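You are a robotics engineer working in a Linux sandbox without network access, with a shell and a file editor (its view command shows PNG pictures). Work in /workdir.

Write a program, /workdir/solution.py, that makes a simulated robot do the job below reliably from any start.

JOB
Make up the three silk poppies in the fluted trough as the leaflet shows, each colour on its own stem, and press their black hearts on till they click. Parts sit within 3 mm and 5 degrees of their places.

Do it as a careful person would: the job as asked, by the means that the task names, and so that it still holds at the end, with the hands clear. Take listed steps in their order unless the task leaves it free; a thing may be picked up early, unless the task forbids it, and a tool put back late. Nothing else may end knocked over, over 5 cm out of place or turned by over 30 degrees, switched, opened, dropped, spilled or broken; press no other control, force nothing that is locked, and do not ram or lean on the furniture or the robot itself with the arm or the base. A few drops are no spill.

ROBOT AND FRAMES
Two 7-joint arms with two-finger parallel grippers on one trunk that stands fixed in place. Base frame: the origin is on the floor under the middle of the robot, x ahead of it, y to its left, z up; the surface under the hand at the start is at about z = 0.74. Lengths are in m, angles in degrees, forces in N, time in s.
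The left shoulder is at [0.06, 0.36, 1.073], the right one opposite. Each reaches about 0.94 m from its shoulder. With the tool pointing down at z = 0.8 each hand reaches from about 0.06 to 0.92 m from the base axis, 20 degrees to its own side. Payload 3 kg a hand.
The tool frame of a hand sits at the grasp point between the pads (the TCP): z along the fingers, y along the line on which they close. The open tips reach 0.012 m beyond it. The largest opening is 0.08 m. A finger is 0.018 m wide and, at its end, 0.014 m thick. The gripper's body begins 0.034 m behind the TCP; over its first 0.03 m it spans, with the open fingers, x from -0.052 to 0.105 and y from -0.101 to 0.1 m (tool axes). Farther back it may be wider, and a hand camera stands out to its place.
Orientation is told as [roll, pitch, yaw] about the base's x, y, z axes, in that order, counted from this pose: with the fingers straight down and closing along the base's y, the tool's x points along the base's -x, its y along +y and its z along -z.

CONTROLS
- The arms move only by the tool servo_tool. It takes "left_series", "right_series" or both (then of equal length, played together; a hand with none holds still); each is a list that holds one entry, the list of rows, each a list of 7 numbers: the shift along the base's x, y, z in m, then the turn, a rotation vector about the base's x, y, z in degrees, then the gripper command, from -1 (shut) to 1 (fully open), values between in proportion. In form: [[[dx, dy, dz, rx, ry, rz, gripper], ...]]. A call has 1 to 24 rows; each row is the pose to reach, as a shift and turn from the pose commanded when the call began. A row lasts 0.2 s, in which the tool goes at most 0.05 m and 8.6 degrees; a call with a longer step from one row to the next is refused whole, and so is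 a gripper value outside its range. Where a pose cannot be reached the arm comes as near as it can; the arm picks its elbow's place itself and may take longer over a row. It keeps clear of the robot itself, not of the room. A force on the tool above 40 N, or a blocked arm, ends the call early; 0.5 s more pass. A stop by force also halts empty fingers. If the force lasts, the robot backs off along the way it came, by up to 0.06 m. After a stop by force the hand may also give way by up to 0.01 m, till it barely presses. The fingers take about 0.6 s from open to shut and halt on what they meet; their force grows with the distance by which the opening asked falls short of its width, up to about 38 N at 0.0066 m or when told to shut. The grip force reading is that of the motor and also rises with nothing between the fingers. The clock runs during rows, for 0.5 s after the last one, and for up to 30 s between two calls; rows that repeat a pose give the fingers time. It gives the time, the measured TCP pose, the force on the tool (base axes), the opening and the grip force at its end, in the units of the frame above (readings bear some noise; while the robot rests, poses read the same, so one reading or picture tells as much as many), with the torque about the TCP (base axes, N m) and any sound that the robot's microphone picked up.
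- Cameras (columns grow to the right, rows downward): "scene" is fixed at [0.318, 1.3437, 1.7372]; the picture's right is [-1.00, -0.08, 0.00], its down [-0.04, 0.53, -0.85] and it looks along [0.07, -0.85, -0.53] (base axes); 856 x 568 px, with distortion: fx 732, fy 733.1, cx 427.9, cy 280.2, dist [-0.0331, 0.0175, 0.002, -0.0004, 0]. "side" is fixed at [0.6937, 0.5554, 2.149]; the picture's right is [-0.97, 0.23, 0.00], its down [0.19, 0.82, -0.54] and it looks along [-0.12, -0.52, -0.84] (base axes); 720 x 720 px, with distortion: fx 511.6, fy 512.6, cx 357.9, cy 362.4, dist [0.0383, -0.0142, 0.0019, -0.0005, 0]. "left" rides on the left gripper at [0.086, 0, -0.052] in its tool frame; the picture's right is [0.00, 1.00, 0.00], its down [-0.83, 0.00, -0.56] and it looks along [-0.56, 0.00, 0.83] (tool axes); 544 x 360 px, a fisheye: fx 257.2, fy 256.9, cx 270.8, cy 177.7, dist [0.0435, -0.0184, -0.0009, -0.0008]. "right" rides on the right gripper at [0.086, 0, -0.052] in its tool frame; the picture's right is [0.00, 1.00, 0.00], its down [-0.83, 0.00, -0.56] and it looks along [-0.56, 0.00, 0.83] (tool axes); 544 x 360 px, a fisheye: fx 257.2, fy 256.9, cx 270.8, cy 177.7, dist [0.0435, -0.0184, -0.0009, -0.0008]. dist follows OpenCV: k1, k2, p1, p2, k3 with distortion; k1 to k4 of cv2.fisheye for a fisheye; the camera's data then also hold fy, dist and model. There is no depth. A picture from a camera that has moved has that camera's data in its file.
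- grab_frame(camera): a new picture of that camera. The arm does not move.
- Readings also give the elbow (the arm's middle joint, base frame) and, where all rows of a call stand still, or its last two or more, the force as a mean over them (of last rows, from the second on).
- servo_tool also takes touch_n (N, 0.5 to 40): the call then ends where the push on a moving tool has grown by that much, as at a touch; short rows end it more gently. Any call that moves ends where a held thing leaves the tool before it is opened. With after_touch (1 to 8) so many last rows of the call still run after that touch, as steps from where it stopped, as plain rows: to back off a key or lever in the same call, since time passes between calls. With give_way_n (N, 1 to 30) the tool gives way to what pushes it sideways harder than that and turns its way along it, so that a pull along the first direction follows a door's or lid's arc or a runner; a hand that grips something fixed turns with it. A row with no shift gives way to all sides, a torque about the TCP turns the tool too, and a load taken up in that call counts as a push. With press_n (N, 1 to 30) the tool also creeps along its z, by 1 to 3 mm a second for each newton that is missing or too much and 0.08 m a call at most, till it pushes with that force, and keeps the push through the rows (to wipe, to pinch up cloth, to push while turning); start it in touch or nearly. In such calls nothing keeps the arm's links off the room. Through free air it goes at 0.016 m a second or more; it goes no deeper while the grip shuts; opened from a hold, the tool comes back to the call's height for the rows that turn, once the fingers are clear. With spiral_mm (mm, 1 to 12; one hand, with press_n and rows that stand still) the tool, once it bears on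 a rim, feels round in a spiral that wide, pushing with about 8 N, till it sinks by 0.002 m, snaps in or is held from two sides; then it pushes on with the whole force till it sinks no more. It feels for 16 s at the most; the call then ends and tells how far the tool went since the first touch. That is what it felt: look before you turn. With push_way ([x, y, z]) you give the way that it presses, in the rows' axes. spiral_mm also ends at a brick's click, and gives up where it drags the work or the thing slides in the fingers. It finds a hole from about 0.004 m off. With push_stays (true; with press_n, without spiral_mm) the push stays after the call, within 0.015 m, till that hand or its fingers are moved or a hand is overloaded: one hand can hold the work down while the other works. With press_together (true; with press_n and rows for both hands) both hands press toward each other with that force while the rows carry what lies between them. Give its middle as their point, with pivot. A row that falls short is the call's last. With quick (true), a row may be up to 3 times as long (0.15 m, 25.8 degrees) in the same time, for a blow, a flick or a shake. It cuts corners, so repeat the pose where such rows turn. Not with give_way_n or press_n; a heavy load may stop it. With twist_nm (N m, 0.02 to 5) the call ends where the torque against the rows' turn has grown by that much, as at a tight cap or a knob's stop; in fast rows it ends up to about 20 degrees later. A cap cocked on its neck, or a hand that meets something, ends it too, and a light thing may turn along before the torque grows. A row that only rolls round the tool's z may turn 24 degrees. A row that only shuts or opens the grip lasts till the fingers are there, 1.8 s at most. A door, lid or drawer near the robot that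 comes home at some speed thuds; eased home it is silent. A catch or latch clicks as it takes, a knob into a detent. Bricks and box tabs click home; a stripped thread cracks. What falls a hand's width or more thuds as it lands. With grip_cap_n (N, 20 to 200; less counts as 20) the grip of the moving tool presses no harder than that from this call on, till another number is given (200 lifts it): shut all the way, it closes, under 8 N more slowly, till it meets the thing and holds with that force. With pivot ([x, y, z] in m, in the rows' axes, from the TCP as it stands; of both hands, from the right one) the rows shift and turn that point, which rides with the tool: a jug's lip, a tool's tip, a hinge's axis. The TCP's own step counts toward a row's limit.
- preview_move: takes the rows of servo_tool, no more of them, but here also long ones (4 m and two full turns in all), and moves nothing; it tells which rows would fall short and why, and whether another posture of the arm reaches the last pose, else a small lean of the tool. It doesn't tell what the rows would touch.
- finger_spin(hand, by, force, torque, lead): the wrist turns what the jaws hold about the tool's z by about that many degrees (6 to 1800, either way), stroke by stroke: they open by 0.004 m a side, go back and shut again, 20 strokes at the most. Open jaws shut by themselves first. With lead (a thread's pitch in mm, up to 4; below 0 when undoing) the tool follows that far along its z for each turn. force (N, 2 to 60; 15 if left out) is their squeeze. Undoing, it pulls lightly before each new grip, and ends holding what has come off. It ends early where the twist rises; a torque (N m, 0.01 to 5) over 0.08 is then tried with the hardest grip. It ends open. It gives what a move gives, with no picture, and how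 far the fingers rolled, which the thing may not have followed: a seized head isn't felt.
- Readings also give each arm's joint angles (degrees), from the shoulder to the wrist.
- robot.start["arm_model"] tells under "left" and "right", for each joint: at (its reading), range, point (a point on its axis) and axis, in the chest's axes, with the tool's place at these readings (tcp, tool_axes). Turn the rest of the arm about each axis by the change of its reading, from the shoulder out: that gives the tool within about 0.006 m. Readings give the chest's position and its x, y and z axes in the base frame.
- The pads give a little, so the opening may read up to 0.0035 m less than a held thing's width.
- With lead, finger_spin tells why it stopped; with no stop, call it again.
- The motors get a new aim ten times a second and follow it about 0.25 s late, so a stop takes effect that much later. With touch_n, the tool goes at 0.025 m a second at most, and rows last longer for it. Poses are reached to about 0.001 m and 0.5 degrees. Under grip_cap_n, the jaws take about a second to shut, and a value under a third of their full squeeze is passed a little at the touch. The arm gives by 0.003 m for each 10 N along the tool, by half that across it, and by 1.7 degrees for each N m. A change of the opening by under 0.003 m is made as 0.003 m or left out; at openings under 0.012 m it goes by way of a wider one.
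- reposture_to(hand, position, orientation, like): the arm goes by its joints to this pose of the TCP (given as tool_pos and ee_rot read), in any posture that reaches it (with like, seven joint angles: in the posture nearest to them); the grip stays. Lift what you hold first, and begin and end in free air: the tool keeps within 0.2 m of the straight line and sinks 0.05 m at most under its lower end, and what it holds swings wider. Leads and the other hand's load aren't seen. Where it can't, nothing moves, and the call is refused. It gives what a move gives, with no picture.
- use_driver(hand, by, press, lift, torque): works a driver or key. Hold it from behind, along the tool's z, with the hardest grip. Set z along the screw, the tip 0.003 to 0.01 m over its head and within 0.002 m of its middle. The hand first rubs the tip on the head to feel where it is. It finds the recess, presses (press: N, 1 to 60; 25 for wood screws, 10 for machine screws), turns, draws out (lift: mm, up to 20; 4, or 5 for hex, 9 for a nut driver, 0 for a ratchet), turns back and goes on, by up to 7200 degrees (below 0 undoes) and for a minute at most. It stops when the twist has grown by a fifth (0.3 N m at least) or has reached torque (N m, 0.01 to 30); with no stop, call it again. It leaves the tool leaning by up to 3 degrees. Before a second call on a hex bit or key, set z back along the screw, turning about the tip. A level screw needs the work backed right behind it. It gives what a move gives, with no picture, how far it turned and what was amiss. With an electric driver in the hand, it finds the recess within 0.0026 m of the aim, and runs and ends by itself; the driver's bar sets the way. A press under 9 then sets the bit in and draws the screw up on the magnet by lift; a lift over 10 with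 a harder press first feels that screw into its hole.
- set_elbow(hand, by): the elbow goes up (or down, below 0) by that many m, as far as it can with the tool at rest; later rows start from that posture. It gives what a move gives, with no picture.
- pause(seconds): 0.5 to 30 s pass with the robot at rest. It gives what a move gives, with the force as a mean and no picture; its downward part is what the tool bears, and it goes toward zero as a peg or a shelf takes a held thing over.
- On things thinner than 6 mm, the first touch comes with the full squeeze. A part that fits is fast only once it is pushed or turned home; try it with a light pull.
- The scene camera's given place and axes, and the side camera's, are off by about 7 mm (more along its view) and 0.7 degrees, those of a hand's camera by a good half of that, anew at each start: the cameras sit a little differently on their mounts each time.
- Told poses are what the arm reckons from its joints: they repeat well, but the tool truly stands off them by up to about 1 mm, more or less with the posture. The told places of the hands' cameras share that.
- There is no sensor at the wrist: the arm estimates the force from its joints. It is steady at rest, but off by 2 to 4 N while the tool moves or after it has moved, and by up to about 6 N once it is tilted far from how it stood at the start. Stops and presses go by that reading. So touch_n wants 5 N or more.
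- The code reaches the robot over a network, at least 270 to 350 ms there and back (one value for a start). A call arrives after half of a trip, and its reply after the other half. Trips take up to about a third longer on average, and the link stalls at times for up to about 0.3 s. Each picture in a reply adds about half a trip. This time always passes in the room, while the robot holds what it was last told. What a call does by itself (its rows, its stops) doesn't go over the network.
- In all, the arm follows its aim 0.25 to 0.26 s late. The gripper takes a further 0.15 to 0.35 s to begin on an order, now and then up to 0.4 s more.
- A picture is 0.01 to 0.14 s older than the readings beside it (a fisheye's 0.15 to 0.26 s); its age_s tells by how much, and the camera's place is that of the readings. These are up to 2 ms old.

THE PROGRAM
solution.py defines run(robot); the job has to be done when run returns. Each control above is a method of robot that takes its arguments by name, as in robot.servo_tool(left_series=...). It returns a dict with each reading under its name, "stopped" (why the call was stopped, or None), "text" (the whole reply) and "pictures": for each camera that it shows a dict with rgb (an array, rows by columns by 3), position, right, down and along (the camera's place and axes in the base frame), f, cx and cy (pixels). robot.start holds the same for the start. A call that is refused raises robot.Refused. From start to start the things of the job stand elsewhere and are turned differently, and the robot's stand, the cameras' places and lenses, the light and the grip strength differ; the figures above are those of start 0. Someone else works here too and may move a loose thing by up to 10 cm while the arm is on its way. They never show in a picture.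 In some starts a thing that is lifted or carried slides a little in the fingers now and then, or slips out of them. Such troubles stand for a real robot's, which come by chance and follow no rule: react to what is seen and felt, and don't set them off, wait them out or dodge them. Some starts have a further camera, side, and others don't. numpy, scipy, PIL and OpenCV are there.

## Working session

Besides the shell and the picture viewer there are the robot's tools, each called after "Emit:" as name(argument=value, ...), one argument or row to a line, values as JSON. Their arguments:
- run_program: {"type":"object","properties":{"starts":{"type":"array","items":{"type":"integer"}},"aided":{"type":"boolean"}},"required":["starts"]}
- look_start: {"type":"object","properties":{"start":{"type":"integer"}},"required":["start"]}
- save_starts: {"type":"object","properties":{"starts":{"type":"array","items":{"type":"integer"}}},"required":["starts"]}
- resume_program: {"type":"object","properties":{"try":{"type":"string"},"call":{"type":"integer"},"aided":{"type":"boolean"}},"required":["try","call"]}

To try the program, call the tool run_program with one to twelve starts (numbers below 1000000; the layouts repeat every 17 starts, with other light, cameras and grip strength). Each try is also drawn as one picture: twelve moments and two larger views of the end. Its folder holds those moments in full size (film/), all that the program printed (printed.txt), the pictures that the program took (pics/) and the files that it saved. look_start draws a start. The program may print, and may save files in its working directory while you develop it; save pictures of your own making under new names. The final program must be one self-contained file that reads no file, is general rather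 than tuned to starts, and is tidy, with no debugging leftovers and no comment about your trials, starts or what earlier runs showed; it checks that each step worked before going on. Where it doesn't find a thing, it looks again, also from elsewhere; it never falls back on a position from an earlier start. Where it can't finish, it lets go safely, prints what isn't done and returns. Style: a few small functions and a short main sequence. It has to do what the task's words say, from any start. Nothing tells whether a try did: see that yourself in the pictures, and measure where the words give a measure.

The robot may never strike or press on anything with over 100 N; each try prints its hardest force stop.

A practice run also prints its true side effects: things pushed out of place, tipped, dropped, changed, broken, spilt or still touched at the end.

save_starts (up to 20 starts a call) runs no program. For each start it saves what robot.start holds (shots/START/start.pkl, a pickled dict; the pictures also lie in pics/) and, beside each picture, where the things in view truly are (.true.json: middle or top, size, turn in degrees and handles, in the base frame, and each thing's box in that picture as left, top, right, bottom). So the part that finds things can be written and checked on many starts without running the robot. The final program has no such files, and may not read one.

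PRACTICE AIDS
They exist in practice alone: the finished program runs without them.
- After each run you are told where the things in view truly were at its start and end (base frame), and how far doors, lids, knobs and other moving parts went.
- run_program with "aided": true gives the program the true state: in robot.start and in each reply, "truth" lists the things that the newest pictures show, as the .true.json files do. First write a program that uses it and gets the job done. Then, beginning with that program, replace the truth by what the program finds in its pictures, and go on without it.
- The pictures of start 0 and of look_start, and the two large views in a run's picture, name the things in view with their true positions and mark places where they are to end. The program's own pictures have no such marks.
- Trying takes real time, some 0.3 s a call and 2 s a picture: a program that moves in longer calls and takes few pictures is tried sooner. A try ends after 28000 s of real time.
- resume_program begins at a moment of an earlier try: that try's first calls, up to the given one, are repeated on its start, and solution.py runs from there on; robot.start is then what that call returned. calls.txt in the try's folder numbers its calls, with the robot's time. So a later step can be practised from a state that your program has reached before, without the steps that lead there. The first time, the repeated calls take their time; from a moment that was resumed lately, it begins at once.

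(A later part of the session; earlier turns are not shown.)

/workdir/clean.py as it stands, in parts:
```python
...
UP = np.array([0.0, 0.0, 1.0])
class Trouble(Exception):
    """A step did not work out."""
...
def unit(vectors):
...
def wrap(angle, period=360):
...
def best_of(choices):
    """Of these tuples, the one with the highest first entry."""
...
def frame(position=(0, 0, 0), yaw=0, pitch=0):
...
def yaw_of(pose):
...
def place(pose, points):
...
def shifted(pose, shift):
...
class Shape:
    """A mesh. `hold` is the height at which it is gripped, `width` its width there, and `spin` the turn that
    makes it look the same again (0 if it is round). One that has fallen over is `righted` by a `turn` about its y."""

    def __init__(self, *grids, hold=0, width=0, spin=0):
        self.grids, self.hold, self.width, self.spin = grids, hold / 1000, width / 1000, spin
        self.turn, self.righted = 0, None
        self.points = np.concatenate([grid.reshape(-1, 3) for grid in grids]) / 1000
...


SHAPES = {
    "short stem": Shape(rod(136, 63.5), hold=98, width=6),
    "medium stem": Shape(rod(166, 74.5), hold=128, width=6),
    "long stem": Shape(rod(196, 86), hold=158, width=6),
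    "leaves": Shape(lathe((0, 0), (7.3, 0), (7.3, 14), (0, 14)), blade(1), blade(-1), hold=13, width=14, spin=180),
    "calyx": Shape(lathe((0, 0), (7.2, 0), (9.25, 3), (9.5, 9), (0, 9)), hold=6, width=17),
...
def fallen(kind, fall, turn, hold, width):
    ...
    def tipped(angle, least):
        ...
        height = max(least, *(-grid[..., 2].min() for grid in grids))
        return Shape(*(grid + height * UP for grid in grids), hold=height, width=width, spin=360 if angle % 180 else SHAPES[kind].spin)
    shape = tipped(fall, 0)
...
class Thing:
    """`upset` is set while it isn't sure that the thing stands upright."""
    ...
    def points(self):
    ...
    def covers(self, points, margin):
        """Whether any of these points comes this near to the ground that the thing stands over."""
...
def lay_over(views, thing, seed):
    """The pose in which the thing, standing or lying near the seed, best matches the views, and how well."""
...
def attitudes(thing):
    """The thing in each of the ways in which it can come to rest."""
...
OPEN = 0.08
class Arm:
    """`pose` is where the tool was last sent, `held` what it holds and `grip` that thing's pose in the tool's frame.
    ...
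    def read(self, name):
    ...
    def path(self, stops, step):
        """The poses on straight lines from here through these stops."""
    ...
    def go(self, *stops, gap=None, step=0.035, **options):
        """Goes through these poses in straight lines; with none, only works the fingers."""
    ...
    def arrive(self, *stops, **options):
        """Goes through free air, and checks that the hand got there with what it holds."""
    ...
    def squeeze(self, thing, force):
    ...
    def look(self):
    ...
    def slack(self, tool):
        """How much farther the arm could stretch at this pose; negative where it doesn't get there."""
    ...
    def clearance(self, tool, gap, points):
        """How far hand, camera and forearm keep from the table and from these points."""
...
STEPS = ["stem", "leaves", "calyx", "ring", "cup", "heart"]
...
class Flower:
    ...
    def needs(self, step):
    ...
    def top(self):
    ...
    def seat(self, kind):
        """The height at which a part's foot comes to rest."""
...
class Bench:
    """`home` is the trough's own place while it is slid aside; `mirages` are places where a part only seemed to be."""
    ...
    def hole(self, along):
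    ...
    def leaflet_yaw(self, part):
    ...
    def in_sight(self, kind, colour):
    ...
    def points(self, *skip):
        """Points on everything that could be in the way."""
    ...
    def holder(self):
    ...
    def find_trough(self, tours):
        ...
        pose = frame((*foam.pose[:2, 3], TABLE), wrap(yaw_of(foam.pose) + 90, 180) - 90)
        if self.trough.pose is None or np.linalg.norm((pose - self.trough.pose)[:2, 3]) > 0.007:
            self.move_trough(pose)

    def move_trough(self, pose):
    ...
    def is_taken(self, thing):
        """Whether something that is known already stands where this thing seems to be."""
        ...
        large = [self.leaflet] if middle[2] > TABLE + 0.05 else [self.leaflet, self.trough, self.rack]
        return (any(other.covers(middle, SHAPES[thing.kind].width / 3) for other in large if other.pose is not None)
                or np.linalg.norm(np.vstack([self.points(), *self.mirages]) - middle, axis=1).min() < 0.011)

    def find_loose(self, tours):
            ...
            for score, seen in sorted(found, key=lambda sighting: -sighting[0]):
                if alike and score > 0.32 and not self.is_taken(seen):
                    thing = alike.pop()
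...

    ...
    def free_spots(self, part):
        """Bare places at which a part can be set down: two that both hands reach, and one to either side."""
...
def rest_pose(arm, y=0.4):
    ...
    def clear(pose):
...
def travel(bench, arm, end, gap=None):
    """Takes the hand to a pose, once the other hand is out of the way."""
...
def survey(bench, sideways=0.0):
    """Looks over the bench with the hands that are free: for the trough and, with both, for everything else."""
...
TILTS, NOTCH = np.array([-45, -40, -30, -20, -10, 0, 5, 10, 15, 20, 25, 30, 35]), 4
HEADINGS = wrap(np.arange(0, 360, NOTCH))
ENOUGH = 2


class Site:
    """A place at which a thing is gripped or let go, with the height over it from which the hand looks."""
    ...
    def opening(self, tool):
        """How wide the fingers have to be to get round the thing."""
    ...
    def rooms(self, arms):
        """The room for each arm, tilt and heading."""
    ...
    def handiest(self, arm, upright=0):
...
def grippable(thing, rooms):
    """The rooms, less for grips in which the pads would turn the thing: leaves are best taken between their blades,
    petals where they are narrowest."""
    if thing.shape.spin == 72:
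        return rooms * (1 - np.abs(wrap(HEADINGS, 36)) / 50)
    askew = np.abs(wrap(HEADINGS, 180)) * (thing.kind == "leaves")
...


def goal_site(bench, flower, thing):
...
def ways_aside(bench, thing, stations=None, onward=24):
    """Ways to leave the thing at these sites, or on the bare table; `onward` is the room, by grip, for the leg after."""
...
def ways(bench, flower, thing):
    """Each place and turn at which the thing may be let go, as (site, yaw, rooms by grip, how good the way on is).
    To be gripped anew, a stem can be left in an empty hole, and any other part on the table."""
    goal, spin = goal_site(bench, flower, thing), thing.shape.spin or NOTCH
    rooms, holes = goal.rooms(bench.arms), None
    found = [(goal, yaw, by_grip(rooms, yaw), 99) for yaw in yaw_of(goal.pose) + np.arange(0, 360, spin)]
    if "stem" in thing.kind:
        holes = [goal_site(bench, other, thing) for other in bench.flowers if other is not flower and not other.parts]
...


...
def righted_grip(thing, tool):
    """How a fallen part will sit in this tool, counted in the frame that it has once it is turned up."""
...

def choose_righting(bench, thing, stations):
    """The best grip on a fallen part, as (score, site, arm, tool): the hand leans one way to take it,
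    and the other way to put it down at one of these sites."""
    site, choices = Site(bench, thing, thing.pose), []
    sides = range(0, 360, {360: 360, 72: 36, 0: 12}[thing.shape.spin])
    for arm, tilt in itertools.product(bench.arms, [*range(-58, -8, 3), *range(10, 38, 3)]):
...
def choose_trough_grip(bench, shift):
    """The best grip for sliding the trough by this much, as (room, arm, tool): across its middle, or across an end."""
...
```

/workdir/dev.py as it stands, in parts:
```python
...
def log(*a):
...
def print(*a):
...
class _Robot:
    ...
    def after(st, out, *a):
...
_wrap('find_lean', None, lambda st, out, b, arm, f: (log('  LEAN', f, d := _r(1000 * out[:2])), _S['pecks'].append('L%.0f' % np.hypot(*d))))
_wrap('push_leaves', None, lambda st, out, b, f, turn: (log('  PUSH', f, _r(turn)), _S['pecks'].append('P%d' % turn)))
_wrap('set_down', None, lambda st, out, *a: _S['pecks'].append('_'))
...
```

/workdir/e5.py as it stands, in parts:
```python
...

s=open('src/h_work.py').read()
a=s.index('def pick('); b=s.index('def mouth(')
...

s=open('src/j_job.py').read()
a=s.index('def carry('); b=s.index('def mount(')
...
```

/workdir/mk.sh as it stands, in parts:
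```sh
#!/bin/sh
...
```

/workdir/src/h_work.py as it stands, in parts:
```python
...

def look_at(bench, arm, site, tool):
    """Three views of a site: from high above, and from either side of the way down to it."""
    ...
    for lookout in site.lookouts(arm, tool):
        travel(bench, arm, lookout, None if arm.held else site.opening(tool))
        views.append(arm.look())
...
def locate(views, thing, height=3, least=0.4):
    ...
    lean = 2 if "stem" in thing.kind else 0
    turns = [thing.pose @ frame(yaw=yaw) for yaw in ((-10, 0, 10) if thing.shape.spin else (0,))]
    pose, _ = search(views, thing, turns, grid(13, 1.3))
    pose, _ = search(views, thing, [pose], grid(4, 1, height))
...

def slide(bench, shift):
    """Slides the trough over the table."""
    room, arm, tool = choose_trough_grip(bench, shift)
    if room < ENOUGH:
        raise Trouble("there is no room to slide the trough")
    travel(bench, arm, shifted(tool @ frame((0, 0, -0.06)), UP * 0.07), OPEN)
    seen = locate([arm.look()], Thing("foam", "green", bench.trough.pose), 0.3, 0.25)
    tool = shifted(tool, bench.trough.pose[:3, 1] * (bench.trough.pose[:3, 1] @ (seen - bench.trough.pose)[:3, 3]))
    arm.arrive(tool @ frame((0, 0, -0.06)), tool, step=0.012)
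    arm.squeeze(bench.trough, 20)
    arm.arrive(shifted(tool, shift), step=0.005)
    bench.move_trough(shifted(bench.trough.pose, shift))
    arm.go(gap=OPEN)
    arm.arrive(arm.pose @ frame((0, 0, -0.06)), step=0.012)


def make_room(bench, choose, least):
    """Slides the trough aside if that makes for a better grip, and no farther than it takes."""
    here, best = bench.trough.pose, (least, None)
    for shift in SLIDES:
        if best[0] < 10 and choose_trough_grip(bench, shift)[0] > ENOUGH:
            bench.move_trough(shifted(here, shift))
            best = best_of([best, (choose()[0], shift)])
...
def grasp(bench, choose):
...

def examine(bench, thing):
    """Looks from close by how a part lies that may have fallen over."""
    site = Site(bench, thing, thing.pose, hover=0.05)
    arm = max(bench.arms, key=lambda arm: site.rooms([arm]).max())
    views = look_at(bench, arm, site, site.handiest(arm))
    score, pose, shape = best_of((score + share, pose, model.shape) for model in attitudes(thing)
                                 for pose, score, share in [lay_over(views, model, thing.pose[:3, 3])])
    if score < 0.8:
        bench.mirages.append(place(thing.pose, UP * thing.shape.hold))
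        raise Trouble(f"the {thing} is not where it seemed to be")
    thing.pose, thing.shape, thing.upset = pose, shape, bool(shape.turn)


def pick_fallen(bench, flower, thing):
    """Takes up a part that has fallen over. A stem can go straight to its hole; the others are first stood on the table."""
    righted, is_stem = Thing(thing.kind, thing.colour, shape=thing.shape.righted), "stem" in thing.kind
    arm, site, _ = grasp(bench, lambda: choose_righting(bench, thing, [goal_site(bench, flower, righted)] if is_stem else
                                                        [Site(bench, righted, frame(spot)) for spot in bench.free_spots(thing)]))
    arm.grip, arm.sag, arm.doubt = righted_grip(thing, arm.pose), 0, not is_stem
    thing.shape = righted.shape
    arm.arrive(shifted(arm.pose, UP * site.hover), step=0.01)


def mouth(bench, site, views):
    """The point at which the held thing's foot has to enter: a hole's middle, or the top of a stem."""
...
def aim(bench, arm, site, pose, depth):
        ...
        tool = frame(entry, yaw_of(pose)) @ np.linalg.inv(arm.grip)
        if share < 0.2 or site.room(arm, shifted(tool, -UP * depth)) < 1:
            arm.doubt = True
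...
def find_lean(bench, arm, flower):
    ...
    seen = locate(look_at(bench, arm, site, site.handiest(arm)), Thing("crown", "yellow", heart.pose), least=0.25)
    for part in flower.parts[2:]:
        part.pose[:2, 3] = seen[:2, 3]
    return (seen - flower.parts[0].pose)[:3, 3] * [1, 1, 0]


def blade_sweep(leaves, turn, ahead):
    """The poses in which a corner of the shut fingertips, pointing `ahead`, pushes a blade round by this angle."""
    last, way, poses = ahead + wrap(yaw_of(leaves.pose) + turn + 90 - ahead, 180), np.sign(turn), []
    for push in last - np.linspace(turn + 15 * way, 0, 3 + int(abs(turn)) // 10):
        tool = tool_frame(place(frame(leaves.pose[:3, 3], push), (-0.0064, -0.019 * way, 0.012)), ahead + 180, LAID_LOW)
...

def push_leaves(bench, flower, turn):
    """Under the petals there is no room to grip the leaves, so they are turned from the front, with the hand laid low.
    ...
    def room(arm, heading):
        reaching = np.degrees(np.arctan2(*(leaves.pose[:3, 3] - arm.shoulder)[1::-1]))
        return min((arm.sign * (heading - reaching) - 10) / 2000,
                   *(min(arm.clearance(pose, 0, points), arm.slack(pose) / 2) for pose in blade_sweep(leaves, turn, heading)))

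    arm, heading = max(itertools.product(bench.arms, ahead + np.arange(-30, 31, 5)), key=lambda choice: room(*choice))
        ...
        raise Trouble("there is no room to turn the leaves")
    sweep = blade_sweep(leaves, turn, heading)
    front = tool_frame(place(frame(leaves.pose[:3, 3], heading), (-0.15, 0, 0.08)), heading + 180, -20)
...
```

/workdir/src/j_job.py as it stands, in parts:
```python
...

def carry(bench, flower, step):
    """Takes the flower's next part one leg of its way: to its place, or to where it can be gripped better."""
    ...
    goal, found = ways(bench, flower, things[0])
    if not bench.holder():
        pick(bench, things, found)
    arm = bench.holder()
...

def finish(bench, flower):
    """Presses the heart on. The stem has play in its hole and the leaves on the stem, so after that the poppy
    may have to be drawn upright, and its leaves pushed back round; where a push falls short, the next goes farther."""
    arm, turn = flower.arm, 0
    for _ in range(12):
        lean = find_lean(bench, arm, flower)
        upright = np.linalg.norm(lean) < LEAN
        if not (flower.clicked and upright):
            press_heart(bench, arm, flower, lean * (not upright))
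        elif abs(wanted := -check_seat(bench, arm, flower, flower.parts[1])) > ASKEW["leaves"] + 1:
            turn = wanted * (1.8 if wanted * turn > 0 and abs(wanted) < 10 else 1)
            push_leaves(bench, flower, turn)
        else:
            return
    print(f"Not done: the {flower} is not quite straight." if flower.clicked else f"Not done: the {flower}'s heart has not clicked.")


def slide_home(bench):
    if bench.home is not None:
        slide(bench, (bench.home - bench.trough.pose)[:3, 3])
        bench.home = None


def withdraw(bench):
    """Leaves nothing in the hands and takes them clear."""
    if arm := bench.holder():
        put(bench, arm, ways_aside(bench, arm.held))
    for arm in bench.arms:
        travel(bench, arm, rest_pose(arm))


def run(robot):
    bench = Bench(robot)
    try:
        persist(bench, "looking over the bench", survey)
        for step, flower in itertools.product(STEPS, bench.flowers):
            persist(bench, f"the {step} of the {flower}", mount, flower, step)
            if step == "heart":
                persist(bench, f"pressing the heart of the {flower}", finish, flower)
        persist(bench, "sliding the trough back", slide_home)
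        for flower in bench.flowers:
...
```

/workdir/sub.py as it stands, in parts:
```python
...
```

```bash
cd /workdir && cp -r src bak/src_ctx8a && python3 - <<'E'
from sub import sub
# shapes: remember how far each is tipped
sub('b','''makes it look the same again (0 if it is round). One that has fallen over is `righted` by a `turn` about its y."""

    def __init__(self, *grids, hold=0, width=0, spin=0):
        self.grids, self.hold, self.width, self.spin = grids, hold / 1000, width / 1000, spin
''','''makes it look the same again (0 if it is round). One that has tipped about its y by `fall` degrees is `righted`,
    wholly or in part, by a `turn` back."""

    def __init__(self, *grids, hold=0, width=0, spin=0, fall=0):
        self.grids, self.hold, self.width, self.spin, self.fall = grids, hold / 1000, width / 1000, spin, fall
''')
sub('b','''        return Shape(*(grid + height * UP for grid in grids), hold=height, width=width, spin=360 if angle % 180 else SHAPES[kind].spin)''',
'''        spin = 360 if angle % 180 else SHAPES[kind].spin
        return Shape(*(grid + height * UP for grid in grids), hold=height, width=width, spin=spin, fall=angle)''')
# trough updates
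sub('f','''        if self.trough.pose is None or np.linalg.norm((pose - self.trough.pose)[:2, 3]) > 0.007:''',
'''        if self.trough.pose is None or np.abs(place(pose, self.trough.shape.sparse) - self.trough.points()).max() > 0.008:''')
sub('f','''        return (any(other.covers(middle, SHAPES[thing.kind].width / 3) for other in large if other.pose is not None)
''','''        return (any(other.covers(middle, SHAPES[thing.kind].width / 3) for other in large if other.pose is not None)
''')
sub('f','''                if alike and score > 0.32 and not self.is_taken(seen):''','''                if alike and score > 0.32 and seen.pose[0, 3] < 1 and not self.is_taken(seen):''')
# plan
sub('g','''    if thing.shape.spin == 72:
        return rooms''','''    if thing.shape.spin == 360:
        return np.where(wrap(HEADINGS, 180) == 0, rooms, -99)
    if thing.shape.spin == 72:
        return rooms''')
sub('g','''petals where they are narrowest."""''','''petals where they are narrowest, and what lies on its side across its axis."""''')
sub('g','''    To be gripped anew, a stem can be left in an empty hole, and any other part on the table."""
''','''    To be gripped anew, a stem can be left in an empty hole, and any other part on the table.
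    A part that is still tipped over is left so that the hand can lean far over its top."""
    if thing.shape.fall > 20:
        return None, ways_aside(bench, thing, onward=24 * LEANING)
''')
sub('g','''ENOUGH = 2
''','''LEANING = np.outer(TILTS == -45, HEADINGS == 0) | np.outer(TILTS == 35, HEADINGS == -180)
ENOUGH = 2
''')
sub('g','''def choose_righting(bench, thing, stations):
    """The best grip on a fallen part, as (score, site, arm, tool): the hand leans one way to take it,
    and the other way to put it down at one of these sites."""
    site, choices = Site(bench, thing, thing.pose), []
''','''def choose_righting(bench, flower, thing):
    """The best grip on a fallen part, as (score, site, arm, tool): the hand leans one way to take it, and the other way
    to put it down. A stem can go straight to its hole; the others are first stood on the table."""
    site, righted, choices = Site(bench, thing, thing.pose), Thing(thing.kind, thing.colour, shape=thing.shape.righted), []
    stations = [goal_site(bench, flower, righted)] if "stem" in thing.kind else [
        Site(bench, righted, frame(spot), skip=[thing]) for spot in bench.free_spots(thing)]
''')
# work
s=open('src/h_work.py').read()
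a=s.index('def slide(bench, shift):'); b=s.index('def make_room')
s=s[:a]+'''def slide(bench, shift):
    """Slides the trough over the table. It drags behind and turns a little, so it is looked at before and after."""
    def look_over(tool):
        travel(bench, arm, shifted(tool @ back, UP * 0.07), OPEN)
        return locate([arm.look()], Thing("foam", "green", bench.trough.pose), 0.3, 0.25)

    room, arm, tool = choose_trough_grip(bench, shift)
    if room < ENOUGH:
        raise Trouble("there is no room to slide the trough")
    back, start = frame((0, 0, -0.06)), bench.trough.pose
    before = look_over(tool)
    tool = before @ np.linalg.inv(start) @ tool
    arm.arrive(tool @ back, tool, step=0.012)
    arm.squeeze(bench.trough, 200)
    arm.go(shifted(tool, shift + 0.005 * unit(shift)), shifted(tool, shift), step=0.005)
    bench.move_trough(shifted(start, shift))
    arm.go(gap=OPEN)
    arm.go(arm.pose @ back, step=0.012)
    bench.move_trough(look_over(shifted(tool, shift)) @ np.linalg.inv(before) @ start)


'''+s[b:]
a=s.index('def examine('); b=s.index('def mouth')
s=s[:a]+'''def examine(bench, thing):
    """Looks from close by how a part lies that may have fallen over."""
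    site = Site(bench, Thing("calyx", "green"), thing.pose, hover=0.055, skip=[thing])
    arm = max(bench.arms, key=lambda arm: site.rooms([arm]).max())
    views = look_at(bench, arm, site, site.handiest(arm), OPEN)
    score, pose, shape = best_of((score + share, pose, model.shape) for model in attitudes(thing)
                                 for pose, score, share in [lay_over(views, model, thing.pose[:3, 3])])
    if score < 0.8:
        bench.mirages.append(place(thing.pose, UP * thing.shape.hold))
        raise Trouble(f"the {thing} is not where it seemed to be")
    thing.pose, thing.shape, thing.upset = pose, shape, bool(shape.fall)


def pick_fallen(bench, flower, thing):
    """Takes up a part that has fallen over, so that it can be put down more upright."""
    arm, site, _ = grasp(bench, lambda: choose_righting(bench, flower, thing))
    arm.grip, arm.sag, arm.doubt = righted_grip(thing, arm.pose), 0, "stem" not in thing.kind
    thing.shape = thing.shape.righted
    arm.arrive(shifted(arm.pose, UP * site.hover), step=0.01)


'''+s[b:]
open('src/h_work.py','w').write(s)
sub('h','''def look_at(bench, arm, site, tool):''','''def look_at(bench, arm, site, tool, gap=None):''')
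sub('h','''None if arm.held else site.opening(tool))''','''None if arm.held else gap or site.opening(tool))''')
sub('h','''    turns = [thing.pose @ frame(yaw=yaw) for yaw in ((-10, 0, 10) if thing.shape.spin else (0,))]
''','''    yaws = range(-10, 11, 1 if thing.kind == "foam" else 10) if thing.shape.spin else [0]
    turns = [thing.pose @ frame(yaw=yaw) for yaw in yaws]
''')
sub('h','''        if share < 0.2 or site.room(arm, shifted(tool, -UP * depth)) < 1:''','''        if share < 0.2 or arm.clearance(shifted(tool, -UP * depth), site.opening(tool), site.points) < 0.001:''')
sub('h','''    for part in flower.parts[2:]:
        part.pose[:2, 3] = seen[:2, 3]
    return (seen - flower.parts[0].pose)[:3, 3] * [1, 1, 0]''','''    foot = flower.parts[0].pose[:3, 3]
    lean = (seen[:3, 3] - foot) * [1, 1, 0]
    for part in flower.parts[1:]:
        part.pose[:2, 3] = (foot + lean * (part.pose[2, 3] - foot[2]) / (heart.pose[2, 3] - foot[2]))[:2]
    return lean''')
sub('h','''def blade_sweep(leaves, turn, ahead):
    """The poses in which a corner of the shut fingertips, pointing `ahead`, pushes a blade round by this angle."""
    last, way, poses = ahead + wrap(yaw_of(leaves.pose) + turn + 90 - ahead, 180), np.sign(turn), []
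    for push in last - np.linspace(turn + 15 * way, 0, 3 + int(abs(turn)) // 10):''','''def blade_sweep(leaves, turn, farther, ahead):
    """The poses in which a corner of the shut fingertips, pointing `ahead`, pushes a blade round by this angle."""
    last, way, poses = ahead + wrap(yaw_of(leaves.pose) + turn + 90 - ahead, 180), np.sign(turn), []
    for push in last + way * np.linspace(-abs(turn) - 18, farther, 3 + int(abs(turn)) // 10):''')
sub('h','def push_leaves(bench, flower, turn):','def push_leaves(bench, flower, turn, farther):')
sub('h','''        return min((arm.sign * (heading - reaching) - 10) / 2000,
                   *(min(arm.clearance(pose, 0, points), arm.slack(pose) / 2) for pose in blade_sweep(leaves, turn, heading)))
''','''        return min((arm.sign * (heading - reaching) - 10) / 2000, *(min(arm.clearance(pose, 0, points), arm.slack(pose) / 2)
                                                                    for pose in blade_sweep(leaves, turn, farther, heading)))
''')
sub('h','sweep = blade_sweep(leaves, turn, heading)','sweep = blade_sweep(leaves, turn, farther, heading)')
# job
s=open('src/j_job.py').read()
a=s.index('def carry('); b=s.index('    if not bench.holder():\n        pick(')
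s=s[:a]+'''def next_parts(bench, flower, step):
    """The things from which the flower's next part is to be taken. What has fallen over is seen to first."""
    things = [] if bench.holder() else bench.in_sight(*flower.needs(step))
    for thing in things:
        if thing.upset:
            examine(bench, thing)
        if thing.upset:
            if choose_righting(bench, flower, thing)[0] > 2 * ENOUGH:
                pick_fallen(bench, flower, thing)
            return [thing]
    return things or [bench.holder().held]


def carry(bench, flower, step):
    """Takes the flower's next part one leg of its way: to its place, or to where it can be gripped better."""
    things = next_parts(bench, flower, step)
    goal, found = ways(bench, flower, things[0])
'''+s[b:]
a=s.index('def finish(')
s=s[:a]+'''def finish(bench, flower):
    """Presses the heart on. The stem has play in its hole and the leaves on the stem, so after that the poppy may have
    to be drawn upright, and its leaves pushed back round; where a push falls short, the next goes farther."""
    arm, turn, farther = flower.arm, 0, 0
    for _ in range(12):
        lean = find_lean(bench, arm, flower)
        upright = np.linalg.norm(lean) < LEAN
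        if not (flower.clicked and upright):
            press_heart(bench, arm, flower, lean * (not upright))
        elif abs(wanted := -check_seat(bench, arm, flower, flower.parts[1])) > ASKEW["leaves"] + 1:
            turn, farther = wanted, farther + 0.7 * np.clip(wanted * np.sign(turn), -9, 9)
            push_leaves(bench, flower, turn, np.clip(farther, -12, 15))
        else:
            return
    print(f"Not done: the {flower} is not quite straight." if flower.clicked else f"Not done: the {flower}'s heart has not clicked.")


def slide_home(bench):
    """Slides the trough back to where it stood."""
    for _ in range(4):
        if bench.home is not None and np.linalg.norm(shift := (bench.home - bench.trough.pose)[:3, 3]) > 0.012:
            slide(bench, shift)


def withdraw(bench):
    """Leaves nothing in the hands and takes them clear."""
    lift_clear(bench)
    if arm := bench.holder():
        put(bench, arm, ways_aside(bench, arm.held))
    for arm in bench.arms:
        travel(bench, arm, rest_pose(arm))


def run(robot):
    bench = Bench(robot)
    try:
        persist(bench, "looking over the bench", survey)
        for step, flower in itertools.product(STEPS, bench.flowers):
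            persist(bench, f"the {step} of the {flower}", mount, flower, step)
        with contextlib.suppress(Trouble):
            persist(bench, "sliding the trough back", slide_home)
        for flower in 2 * bench.flowers:
            persist(bench, f"finishing the {flower}", finish, flower)
    except Trouble as trouble:
        print(f"Not done: {trouble}, and what comes after it.")
    with contextlib.suppress(Trouble):
        persist(bench, "taking the hands clear", withdraw)
'''
open('src/j_job.py','w').write(s)
E
sed -i "s/lambda st, out, b, f, turn: (log('  PUSH', f, _r(turn))/lambda st, out, b, f, turn, more: (log('  PUSH', f, _r(turn), _r(more))/" dev.py
cat > x5.py <<'E'
def _run(robot):
    robot.start.setdefault('chest position', [0, 0, 1.0728])
    b = Bench(robot); b.loose = []; survey(b)
    for f in b.flowers:
        for st in STEPS[:3]:
            th = Thing(*f.needs(st)); th.pose = frame((*b.hole(f.along)[:2], f.seat(th.kind)), b.leaflet_yaw(th)); f.parts.append(th)
    b.home = b.trough.pose
    for sh in ((-0.04, 0, 0), (0.04, 0, 0), (0, 0.06, 0), (-0.06, -0.02, 0)):
        slide(b, np.array(sh)); log('NOW', _p(b.trough.pose))
    slide_home(b); log('NOW', _p(b.trough.pose)); survey(b); withdraw(b)
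E
./mk.sh x5.py
```

```text
1463 clean.py
```

Emit:
resume_program(
  try="034_start33",
  call=257,
)

```text
start 33: the program ran to its end; ended at 629 s after 73 calls; force stops 0; side effects: none; picture: runs/036_start33/film.png
truly, at the start (base frame, m): fluted trough middle [0.743, -0.048, 0.767], turned -86.0 degrees; short stem middle [0.86, 0.198, 0.812], turned -90.0 degrees; leaf pair middle [0.651, 0.064, 0.748], turned -74.0 degrees; flower calyx middle [0.675, 0.19, 0.744], turned -40.0 degrees; wide petal ring middle [0.88, -0.234, 0.748], turned -57.0 degrees; small petal cup middle [0.706, -0.401, 0.751], turned -66.0 degrees; long stem middle [0.86, 0.299, 0.842], turned -90.0 degrees; leaf pair middle [0.631, 0.253, 0.748], turned -57.0 degrees; flower calyx middle [0.795, 0.206, 0.744], turned -54.0 degrees; wide petal ring middle [0.788, -0.349, 0.748], turned -32.0 degrees; small petal cup middle [0.653, -0.21, 0.751], turned -12.0 degrees; medium stem middle [0.86, 0.247, 0.827], turned -90.0 degrees; leaf pair middle [0.776, 0.371, 0.748], turned -7.0 degrees; flower calyx middle [0.719, 0.178, 0.744], turned -27.0 degrees; wide petal ring middle [0.846, -0.146, 0.748], turned -12.0 degrees; small petal cup middle [0.75, -0.269, 0.751], turned 5.0 degrees
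truly, at the end (base frame, m): fluted trough middle [0.74, -0.048, 0.767], turned -86.0 degrees; short stem middle [0.733, 0.036, 0.826], turned -106.0 degrees; leaf pair middle [0.733, 0.037, 0.83], turned -63.0 degrees; flower calyx middle [0.733, 0.037, 0.871], turned -130.0 degrees; wide petal ring middle [0.88, -0.234, 0.748], turned -57.0 degrees; small petal cup middle [0.706, -0.401, 0.751], turned -66.0 degrees; long stem middle [0.742, -0.05, 0.856], turned -117.0 degrees; leaf pair middle [0.742, -0.05, 0.854], turned -60.0 degrees; flower calyx middle [0.744, -0.051, 0.931], turned -103.0 degrees; wide petal ring middle [0.788, -0.349, 0.748], turned -32.0 degrees; small petal cup middle [0.653, -0.21, 0.751], turned -12.0 degrees; medium stem middle [0.746, -0.133, 0.841], turned -164.0 degrees; leaf pair middle [0.746, -0.133, 0.842], turned -62.0 degrees; flower calyx middle [0.746, -0.133, 0.901], turned -44.0 degrees; wide petal ring middle [0.846, -0.146, 0.748], turned -12.0 degrees; small petal cup middle [0.75, -0.269, 0.751], turned 5.0 degrees
calls 73 sim 628.9 real 154 SLIDE SLIDE SLIDE SLIDE SLIDE
```

```bash
cd /workdir && cut -c1-160 runs/036_start33/log.txt
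```

```text
[12 513s] SURVEY trough [742.1, -48.2, 740.0] y-85.7 l0.0 | 
[12 513s] SLIDE [-40.0, 0.0, 0.0] (np.float64(4.6089377711700505), 'left', (np.float64(-85.65300939559478), np.float64(43.99999999999999)))
[14 522s]   locate green foam 1 [742.4, -47.9, 740.0] y-85.7 l0.0 d [0.3, 0.4, 0.0] share 0.77
[21 536s]   locate green foam 1 [706.5, -45.9, 740.0] y-84.0 l0.0 d [4.4, 2.4, 0.0] share 0.79
[21 536s] NOW [706.2, -46.2, 740.0] y-83.9 l0.0
[21 536s] SLIDE [40.0, 0.0, 0.0] (np.float64(4.611625141823802), 'left', (np.float64(-83.8627139126686), np.float64(44.0)))
[23 538s]   locate green foam 1 [705.9, -46.6, 740.0] y-84.0 l0.0 d [-0.3, -0.4, 0.0] share 0.81
[30 552s]   locate green foam 1 [741.3, -48.4, 740.1] y-85.5 l0.0 d [-4.9, -2.2, 0.1] share 0.76
[30 552s] NOW [741.5, -48.0, 740.0] y-85.4 l0.0
[30 552s] SLIDE [0.0, 60.0, 0.0] (np.float64(4.609253771190829), 'left', (np.float64(-85.43682400908145), np.float64(44.0)))
[32 553s]   locate green foam 1 [741.4, -48.1, 740.1] y-85.5 l0.0 d [-0.1, -0.1, 0.0] share 0.79
[39 569s]   locate green foam 1 [738.7, 10.8, 740.1] y-86.0 l0.0 d [-2.8, -1.2, 0.1] share 0.78
[39 569s] NOW [738.8, 10.8, 740.1] y-85.9 l0.0
[39 569s] SLIDE [-60.0, -20.0, 0.0] (np.float64(4.601034888299059), 'left', (np.float64(-85.94246488124033), np.float64(43.99999999999999)))
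[41 571s]   locate green foam 1 [738.3, 11.5, 740.1] y-85.9 l0.0 d [-0.5, 0.7, 0.0] share 0.78
[48 586s]   locate green foam 1 [679.8, -6.9, 740.1] y-84.9 l0.0 d [1.0, 2.3, 0.1] share 0.77
[48 586s] NOW [680.3, -7.6, 740.1] y-84.9 l0.0
[48 586s] SLIDE [61.8, -40.6, -0.1] (np.float64(4.604616539149865), 'left', (np.float64(-84.93733005216954), np.float64(43.99999999999999)))
[50 588s]   locate green foam 1 [680.0, -7.1, 740.2] y-84.9 l0.0 d [-0.3, 0.5, 0.1] share 0.81
[57 604s]   locate green foam 1 [739.2, -48.3, 740.0] y-85.7 l0.0 d [-2.9, -0.0, 0.0] share 0.77
[57 604s] NOW [739.5, -48.8, 740.0] y-85.7 l0.0
[62 612s]    elbow left
[70 622s] SURVEY trough [739.5, -48.8, 740.0] y-85.7 l0.0 | 
[71 627s]    elbow left
```

```bash
cd /workdir; cat > x6.py <<'E'
_arrive = Arm.arrive; _D = dict(rng=None, todo=None)
def _arr(s, *stops, **k):
    if _D['rng'] is None:
        _D['rng'] = np.random.default_rng(int(abs(s.robot.start['right_tool_pos'][0] * 1e4 + s.robot.start['left_tool_pos'][1] * 1e6)))
        _D['todo'] = {k: int(_D['rng'].integers(0, 3)) for k in STEPS}
    names = [c.name for c in traceback.extract_stack(limit=8)]
    if s.held and not s.held.upset and 'aim' in names and 'steer' in names and np.linalg.norm((stops[-1] - s.pose)[:2, 3]) > 0.11:
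        kind = s.held.kind.split()[-1]
        if _D['todo'][kind] == 0:
            _D['todo'][kind] = -1; poses = s.path(stops, 0.035); at = poses[int(len(poses) * _D['rng'].uniform(0.2, 0.85))]
            s.go(*poses[:[p is at for p in poses].index(True) + 1]); s.go(gap=s.read('finger_gap') + 0.006); s.go(gap=0)
            log('LETGO', s.held, _p(s.pose)); _S['pecks'].append('<%s>' % kind)
            raise Trouble('let go')
        _D['todo'][kind] -= 1
    return _arrive(s, *stops, **k)
Arm.arrive = _arr
_fin = finish
def finish(*a): pass
E
./mk.sh x6.py
```

```text
1463 clean.py
```

Emit:
run_program(
  starts=[2,4,7,8,11,12],
)

```text
start 2: the program ran to its end; ended at 694 s after 252 calls; force stops 0; side effects: none; picture: runs/037_start2/film.png
truly, at the start (base frame, m): fluted trough middle [0.777, -0.034, 0.767], turned -91.0 degrees; short stem middle [0.86, 0.198, 0.812], turned -90.0 degrees; leaf pair middle [0.8, 0.159, 0.748], turned -62.0 degrees; flower calyx middle [0.709, 0.18, 0.744], turned -92.0 degrees; wide petal ring middle [0.84, -0.313, 0.748], turned -72.0 degrees; small petal cup middle [0.672, -0.437, 0.751], turned -42.0 degrees; long stem middle [0.86, 0.299, 0.842], turned -90.0 degrees; leaf pair middle [0.745, 0.275, 0.748], turned -5.0 degrees; flower calyx middle [0.589, 0.167, 0.744], turned -13.0 degrees; wide petal ring middle [0.785, -0.446, 0.748], turned -54.0 degrees; small petal cup middle [0.622, -0.138, 0.751], turned -49.0 degrees; medium stem middle [0.86, 0.247, 0.827], turned -90.0 degrees; leaf pair middle [0.873, 0.38, 0.748], turned -3.0 degrees; flower calyx middle [0.811, 0.26, 0.744], turned -11.0 degrees; wide petal ring middle [0.77, -0.206, 0.748], turned -11.0 degrees;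 small petal cup middle [0.666, -0.284, 0.751], turned 6.0 degrees
truly, at the end (base frame, m): fluted trough middle [0.777, -0.034, 0.767], turned -91.0 degrees; short stem middle [0.724, -0.015, 0.746], turned -170.0 degrees; leaf pair middle [0.8, 0.159, 0.748], turned -62.0 degrees; flower calyx middle [0.709, 0.18, 0.744], turned -92.0 degrees; wide petal ring middle [0.84, -0.313, 0.748], turned -72.0 degrees; small petal cup middle [0.672, -0.437, 0.751], turned -42.0 degrees; long stem middle [0.779, -0.032, 0.856], turned -103.0 degrees; leaf pair middle [0.745, 0.275, 0.748], turned -5.0 degrees; flower calyx middle [0.589, 0.167, 0.744], turned -13.0 degrees; wide petal ring middle [0.785, -0.446, 0.748], turned -54.0 degrees; small petal cup middle [0.622, -0.138, 0.751], turned -49.0 degrees; medium stem middle [0.775, -0.119, 0.841], turned 170.0 degrees; leaf pair middle [0.873, 0.38, 0.748], turned -3.0 degrees; flower calyx middle [0.811, 0.26, 0.744], turned -11.0 degrees; wide petal ring middle [0.77, -0.206, 0.748], turned -11.0 degrees; small petal cup middle [0.666, -0.284, 0.751], turned 6.0 degrees
[83] the stem of the red poppy: let go
[103] the stem of the red poppy: there is no room to take the green short stem to its place
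[124] the stem of the red poppy: there is no room to take the green short stem to its place
[145] the stem of the red poppy: there is no room to take the green short stem to its place
[165] the stem of the red poppy: there is no room to take the green short stem to its place
[187] the stem of the red poppy: the green short stem is not where it seemed to be
[207] the stem of the red poppy: there is no room to take the green short stem to its place
[227] the stem of the red poppy: there is no room to take the green short stem to its place
[248] the stem of the red poppy: there is no room to take the green short stem to its place
[248] Not done: the stem of the red poppy, and what comes after it.
calls 252 sim 693.9 real 917 me lo <stem> E1 E1 E1 E1 E1 E1 E1

start 4: the program ran to its end; ended at 487 s after 181 calls; force stops 2, the hardest at 73 N; side effects: none; picture: runs/037_start4/film.png
truly, at the start (base frame, m): fluted trough middle [0.767, -0.054, 0.767], turned -68.0 degrees; short stem middle [0.86, 0.198, 0.812], turned -90.0 degrees; leaf pair middle [0.781, 0.148, 0.748], turned -86.0 degrees; flower calyx middle [0.694, 0.153, 0.744], turned -97.0 degrees; wide petal ring middle [0.854, -0.303, 0.748], turned -90.0 degrees; small petal cup middle [0.676, -0.389, 0.751], turned -99.0 degrees; long stem middle [0.86, 0.299, 0.842], turned -90.0 degrees; leaf pair middle [0.798, 0.226, 0.748], turned -30.0 degrees; flower calyx middle [0.822, 0.103, 0.744], turned -9.0 degrees; wide petal ring middle [0.879, -0.433, 0.748], turned -61.0 degrees; small petal cup middle [0.626, -0.226, 0.751], turned -38.0 degrees; medium stem middle [0.86, 0.247, 0.827], turned -90.0 degrees; leaf pair middle [0.726, 0.377, 0.748], turned 4.0 degrees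; flower calyx middle [0.8, 0.278, 0.744], turned -5.0 degrees; wide petal ring middle [0.759, -0.27, 0.748], turned -10.0 degrees; small petal cup middle [0.592, -0.326, 0.751], turned 14.0 degrees
truly, at the end (base frame, m): fluted trough middle [0.767, -0.054, 0.767], turned -68.0 degrees; short stem middle [0.86, 0.198, 0.812], turned -90.0 degrees; leaf pair middle [0.781, 0.148, 0.748], turned -86.0 degrees; flower calyx middle [0.694, 0.153, 0.744], turned -97.0 degrees; wide petal ring middle [0.854, -0.303, 0.748], turned -90.0 degrees; small petal cup middle [0.676, -0.389, 0.751], turned -99.0 degrees; long stem middle [0.866, 0.295, 0.842], turned -99.0 degrees; leaf pair middle [0.798, 0.226, 0.748], turned -30.0 degrees; flower calyx middle [0.822, 0.103, 0.744], turned -9.0 degrees; wide petal ring middle [0.879, -0.433, 0.748], turned -61.0 degrees; small petal cup middle [0.626, -0.226, 0.751], turned -38.0 degrees; medium stem middle [0.704, -0.245, 0.746], turned -131.0 degrees; leaf pair middle [0.726, 0.377, 0.748], turned 4.0 degrees; flower calyx middle [0.8, 0.278, 0.744], turned -5.0 degrees; wide petal ring middle [0.719, -0.28, 0.749], turned 29.0 degrees; small petal cup middle [0.592, -0.326, 0.751], turned 14.0 degrees
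[54] the stem of the blue poppy: let go
[69] the stem of the blue poppy: the left hand has no clear way
[83] the stem of the blue poppy: the left hand has no clear way
[102] the stem of the blue poppy: the left arm stopped: stopped in row 2 (left hand): the force on the tool passed its limit at 58 N (the readings are from 
[122] the stem of the blue poppy: the left arm stopped: stopped in row 10 (left hand): the force on the tool passed its limit at 73 N (the readings are from
[139] the stem of the blue poppy: the left hand has no clear way
[153] the stem of the blue poppy: the left hand has no clear way
[165] the stem of the blue poppy: the left hand has no clear way
[179] the stem of the blue poppy: the left hand has no clear way
[179] Not done: the stem of the blue poppy, and what comes after it.
calls 181 sim 487.3 real 680 me <stem>

start 7: the program ran to its end; ended at 517 s after 210 calls; force stops 0; side effects: none; picture: runs/037_start7/film.png
truly, at the start (base frame, m): fluted trough middle [0.742, -0.038, 0.767], turned -111.0 degrees; short stem middle [0.86, 0.198, 0.812], turned -90.0 degrees; leaf pair middle [0.783, 0.144, 0.748], turned -83.0 degrees; flower calyx middle [0.613, 0.05, 0.744], turned -59.0 degrees; wide petal ring middle [0.872, -0.288, 0.748], turned -55.0 degrees; small petal cup middle [0.722, -0.438, 0.751], turned -86.0 degrees; long stem middle [0.86, 0.299, 0.842], turned -90.0 degrees; leaf pair middle [0.761, 0.216, 0.748], turned 0.0 degrees; flower calyx middle [0.693, 0.157, 0.744], turned -48.0 degrees; wide petal ring middle [0.756, -0.318, 0.748], turned -48.0 degrees; small petal cup middle [0.662, -0.232, 0.751], turned -29.0 degrees; medium stem middle [0.86, 0.247, 0.827], turned -90.0 degrees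; leaf pair middle [0.734, 0.396, 0.748], turned 18.0 degrees; flower calyx middle [0.747, 0.31, 0.744], turned 21.0 degrees; wide petal ring middle [0.779, -0.227, 0.748], turned -3.0 degrees; small petal cup middle [0.574, -0.331, 0.751], turned 6.0 degrees
truly, at the end (base frame, m): fluted trough middle [0.742, -0.038, 0.767], turned -111.0 degrees; short stem middle [0.864, 0.194, 0.812], turned -90.0 degrees; leaf pair middle [0.783, 0.144, 0.748], turned -83.0 degrees; flower calyx middle [0.613, 0.05, 0.744], turned -59.0 degrees; wide petal ring middle [0.872, -0.288, 0.748], turned -55.0 degrees; small petal cup middle [0.722, -0.438, 0.751], turned -86.0 degrees; long stem middle [0.955, -0.064, 0.746], turned -9.0 degrees; leaf pair middle [0.761, 0.216, 0.748], turned 0.0 degrees; flower calyx middle [0.693, 0.157, 0.744], turned -48.0 degrees; wide petal ring middle [0.756, -0.318, 0.748], turned -48.0 degrees; small petal cup middle [0.662, -0.232, 0.751], turned -29.0 degrees; medium stem middle [0.711, -0.118, 0.841], turned -178.0 degrees; leaf pair middle [0.734, 0.396, 0.748], turned 18.0 degrees; flower calyx middle [0.747, 0.31, 0.744], turned 21.0 degrees; wide petal ring middle [0.779, -0.227, 0.748], turned -3.0 degrees; small petal cup middle [0.574, -0.331, 0.751], turned 6.0 degrees
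[57] the stem of the cream poppy: let go
[76] the stem of the cream poppy: the green long stem is not where it seemed to be
[90] the stem of the cream poppy: the green long stem is not to be seen
[110] the stem of the cream poppy: the left arm fell short
[128] the stem of the cream poppy: the left arm fell short
[148] the stem of the cream poppy: the left arm fell short
[168] the stem of the cream poppy: the left arm fell short
[187] the stem of the cream poppy: the left arm fell short
[207] the stem of the cream poppy: the left arm fell short
[207] Not done: the stem of the cream poppy, and what comes after it.
calls 210 sim 517.2 real 706 me <stem>

start 8: the program ran to its end; ended at 535 s after 248 calls; force stops 0; side effects: none; picture: runs/037_start8/film.png
truly, at the start (base frame, m): fluted trough middle [0.75, -0.033, 0.767], turned -103.0 degrees; short stem middle [0.86, 0.198, 0.812], turned -90.0 degrees; leaf pair middle [0.765, 0.154, 0.748], turned -70.0 degrees; flower calyx middle [0.582, 0.125, 0.744], turned -60.0 degrees; wide petal ring middle [0.887, -0.284, 0.748], turned -107.0 degrees; small petal cup middle [0.584, -0.434, 0.751], turned -87.0 degrees; long stem middle [0.86, 0.299, 0.842], turned -90.0 degrees; leaf pair middle [0.786, 0.241, 0.748], turned -33.0 degrees; flower calyx middle [0.682, 0.129, 0.744], turned -10.0 degrees; wide petal ring middle [0.867, -0.455, 0.748], turned -25.0 degrees; small petal cup middle [0.596, -0.165, 0.751], turned -7.0 degrees; medium stem middle [0.86, 0.247, 0.827], turned -90.0 degrees; leaf pair middle [0.744, 0.382, 0.748], turned 7.0 degrees; flower calyx middle [0.721, 0.298, 0.744], turned 8.0 degrees; wide petal ring middle [0.778, -0.217, 0.748], turned 11.0 degrees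; small petal cup middle [0.8, -0.375, 0.751], turned 37.0 degrees
truly, at the end (base frame, m): fluted trough middle [0.71, -0.125, 0.767], turned -103.0 degrees; short stem middle [0.86, 0.198, 0.812], turned -90.0 degrees; leaf pair middle [0.755, 0.149, 0.748], turned -32.0 degrees; flower calyx middle [0.582, 0.125, 0.744], turned -60.0 degrees; wide petal ring middle [0.887, -0.284, 0.748], turned -107.0 degrees; small petal cup middle [0.584, -0.434, 0.751], turned -87.0 degrees; long stem middle [0.86, 0.299, 0.842], turned -90.0 degrees; leaf pair middle [0.786, 0.241, 0.748], turned -33.0 degrees; flower calyx middle [0.682, 0.129, 0.744], turned -10.0 degrees; wide petal ring middle [0.867, -0.455, 0.748], turned -25.0 degrees; small petal cup middle [0.595, -0.166, 0.751], turned -7.0 degrees; medium stem middle [0.589, -0.13, 0.746], turned -141.0 degrees; leaf pair middle [0.744, 0.382, 0.748], turned 7.0 degrees; flower calyx middle [0.721, 0.298, 0.744], turned 8.0 degrees; wide petal ring middle [0.778, -0.217, 0.748], turned 11.0 degrees; small petal cup middle [0.8, -0.375, 0.751], turned 37.0 degrees
[27] the stem of the blue poppy: let go
[57] the stem of the blue poppy: the trough was in the way and has been slid aside
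[100] the stem of the blue poppy: the left arm fell short
[119] the stem of the blue poppy: the left arm fell short
[137] the stem of the blue poppy: the left arm fell short
[157] the stem of the blue poppy: the left arm fell short
[176] the stem of the blue poppy: the left arm fell short
[194] the stem of the blue poppy: the left arm fell short
[213] the stem of the blue poppy: the left arm fell short
[213] Not done: the stem of the blue poppy, and what comes after it.
[216] taking the hands clear: the left arm fell short
[229] taking the hands clear: the left arm fell short
calls 248 sim 534.7 real 705 <stem> E1 SLIDE E1 _

start 11: the program ran to its end; ended at 574 s after 226 calls; force stops 0; side effects: none; picture: runs/037_start11/film.png
truly, at the start (base frame, m): fluted trough middle [0.725, -0.049, 0.767], turned -79.0 degrees; short stem middle [0.86, 0.198, 0.812], turned -90.0 degrees; leaf pair middle [0.757, 0.166, 0.748], turned -80.0 degrees; flower calyx middle [0.611, 0.113, 0.744], turned -100.0 degrees; wide petal ring middle [0.754, -0.317, 0.748], turned -89.0 degrees; small petal cup middle [0.584, -0.414, 0.751], turned -53.0 degrees; long stem middle [0.86, 0.299, 0.842], turned -90.0 degrees; leaf pair middle [0.772, 0.251, 0.748], turned -27.0 degrees; flower calyx middle [0.658, 0.138, 0.744], turned -55.0 degrees; wide petal ring middle [0.812, -0.432, 0.748], turned -48.0 degrees; small petal cup middle [0.596, -0.16, 0.751], turned -67.0 degrees; medium stem middle [0.86, 0.247, 0.827], turned -90.0 degrees; leaf pair middle [0.682, 0.392, 0.748], turned 34.0 degrees; flower calyx middle [0.639, 0.316, 0.744], turned 3.0 degrees; wide petal ring middle [0.801, -0.235, 0.748], turned -21.0 degrees; small petal cup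 middle [0.712, -0.245, 0.751], turned 15.0 degrees
truly, at the end (base frame, m): fluted trough middle [0.725, -0.067, 0.767], turned -79.0 degrees; short stem middle [0.86, 0.198, 0.812], turned -90.0 degrees; leaf pair middle [0.757, 0.165, 0.748], turned -78.0 degrees; flower calyx middle [0.611, 0.113, 0.744], turned -100.0 degrees; wide petal ring middle [0.754, -0.317, 0.748], turned -89.0 degrees; small petal cup middle [0.584, -0.414, 0.751], turned -53.0 degrees; long stem middle [0.776, 0.245, 0.758], turned -47.0 degrees; leaf pair middle [0.772, 0.254, 0.748], turned -27.0 degrees; flower calyx middle [0.658, 0.138, 0.744], turned -55.0 degrees; wide petal ring middle [0.812, -0.432, 0.748], turned -48.0 degrees; small petal cup middle [0.596, -0.16, 0.751], turned -67.0 degrees; medium stem middle [0.741, -0.151, 0.841], turned 165.0 degrees; leaf pair middle [0.682, 0.392, 0.748], turned 34.0 degrees; flower calyx middle [0.639, 0.316, 0.744], turned 3.0 degrees; wide petal ring middle [0.801, -0.235, 0.748], turned -21.0 degrees; small petal cup middle [0.712, -0.245, 0.751], turned 15.0 degrees
[55] the stem of the cream poppy: let go
[84] the stem of the cream poppy: the trough was in the way and has been slid aside
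[105] the stem of the cream poppy: the green long stem is not where it seemed to be
[136] the stem of the cream poppy: the fingers did not close on the green long stem
[157] the stem of the cream poppy: the green long stem is not where it seemed to be
[188] the stem of the cream poppy: the left arm fell short
[191] the stem of the cream poppy: the left arm fell short
[203] the stem of the cream poppy: the green long stem is not to be seen
[223] the stem of the cream poppy: the green long stem is not where it seemed to be
[223] Not done: the stem of the cream poppy, and what comes after it.
calls 226 sim 573.5 real 807 me <stem> E1 SLIDE E1 E1

start 12: the program ran to its end; ended at 508 s after 194 calls; force stops 0; side effects: none; picture: runs/037_start12/film.png
truly, at the start (base frame, m): fluted trough middle [0.759, -0.05, 0.767], turned -114.0 degrees; short stem middle [0.86, 0.198, 0.812], turned -90.0 degrees; leaf pair middle [0.815, 0.145, 0.748], turned -63.0 degrees; flower calyx middle [0.626, 0.092, 0.744], turned -37.0 degrees; wide petal ring middle [0.785, -0.328, 0.748], turned -75.0 degrees; small petal cup middle [0.606, -0.428, 0.751], turned -41.0 degrees; long stem middle [0.86, 0.299, 0.842], turned -90.0 degrees; leaf pair middle [0.747, 0.178, 0.748], turned -54.0 degrees; flower calyx middle [0.676, 0.233, 0.744], turned -50.0 degrees; wide petal ring middle [0.78, -0.43, 0.748], turned -12.0 degrees; small petal cup middle [0.61, -0.242, 0.751], turned -12.0 degrees; medium stem middle [0.86, 0.247, 0.827], turned -90.0 degrees; leaf pair middle [0.662, 0.385, 0.748], turned 33.0 degrees; flower calyx middle [0.619, 0.32, 0.744], turned 7.0 degrees; wide petal ring middle [0.76, -0.232, 0.748], turned -6.0 degrees; small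 petal cup middle [0.696, -0.317, 0.751], turned -22.0 degrees
truly, at the end (base frame, m): fluted trough middle [0.759, -0.05, 0.767], turned -114.0 degrees; short stem middle [0.86, 0.198, 0.812], turned -90.0 degrees; leaf pair middle [0.817, 0.146, 0.751], turned -74.0 degrees; flower calyx middle [0.626, 0.092, 0.744], turned -37.0 degrees; wide petal ring middle [0.785, -0.328, 0.748], turned -75.0 degrees; small petal cup middle [0.606, -0.428, 0.751], turned -41.0 degrees; long stem middle [0.81, 0.103, 0.746], turned -54.0 degrees; leaf pair middle [0.747, 0.178, 0.748], turned -54.0 degrees; flower calyx middle [0.676, 0.233, 0.744], turned -50.0 degrees; wide petal ring middle [0.78, -0.43, 0.748], turned -12.0 degrees; small petal cup middle [0.61, -0.242, 0.751], turned -12.0 degrees; medium stem middle [0.723, -0.127, 0.841], turned 166.0 degrees; leaf pair middle [0.662, 0.385, 0.748], turned 33.0 degrees; flower calyx middle [0.619, 0.32, 0.744], turned 7.0 degrees; wide petal ring middle [0.76, -0.232, 0.748], turned -6.0 degrees; small petal cup middle [0.696, -0.317, 0.751], turned -22.0 degrees
[57] the stem of the cream poppy: let go
[70] the stem of the cream poppy: the green long stem is not to be seen
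[90] the stem of the cream poppy: there is no room to take the green long stem to its place
[104] the stem of the cream poppy: the green long stem is not to be seen
[117] the stem of the cream poppy: the green long stem is not to be seen
[137] the stem of the cream poppy: there is no room to take the green long stem to its place
[158] the stem of the cream poppy: there is no room to take the green long stem to its place
[171] the stem of the cream poppy: the green long stem is not to be seen
[191] the stem of the cream poppy: there is no room to take the green long stem to its place
[191] Not done: the stem of the cream poppy, and what comes after it.
calls 194 sim 508.0 real 739 me <stem> E1 E1 E1 E1
```

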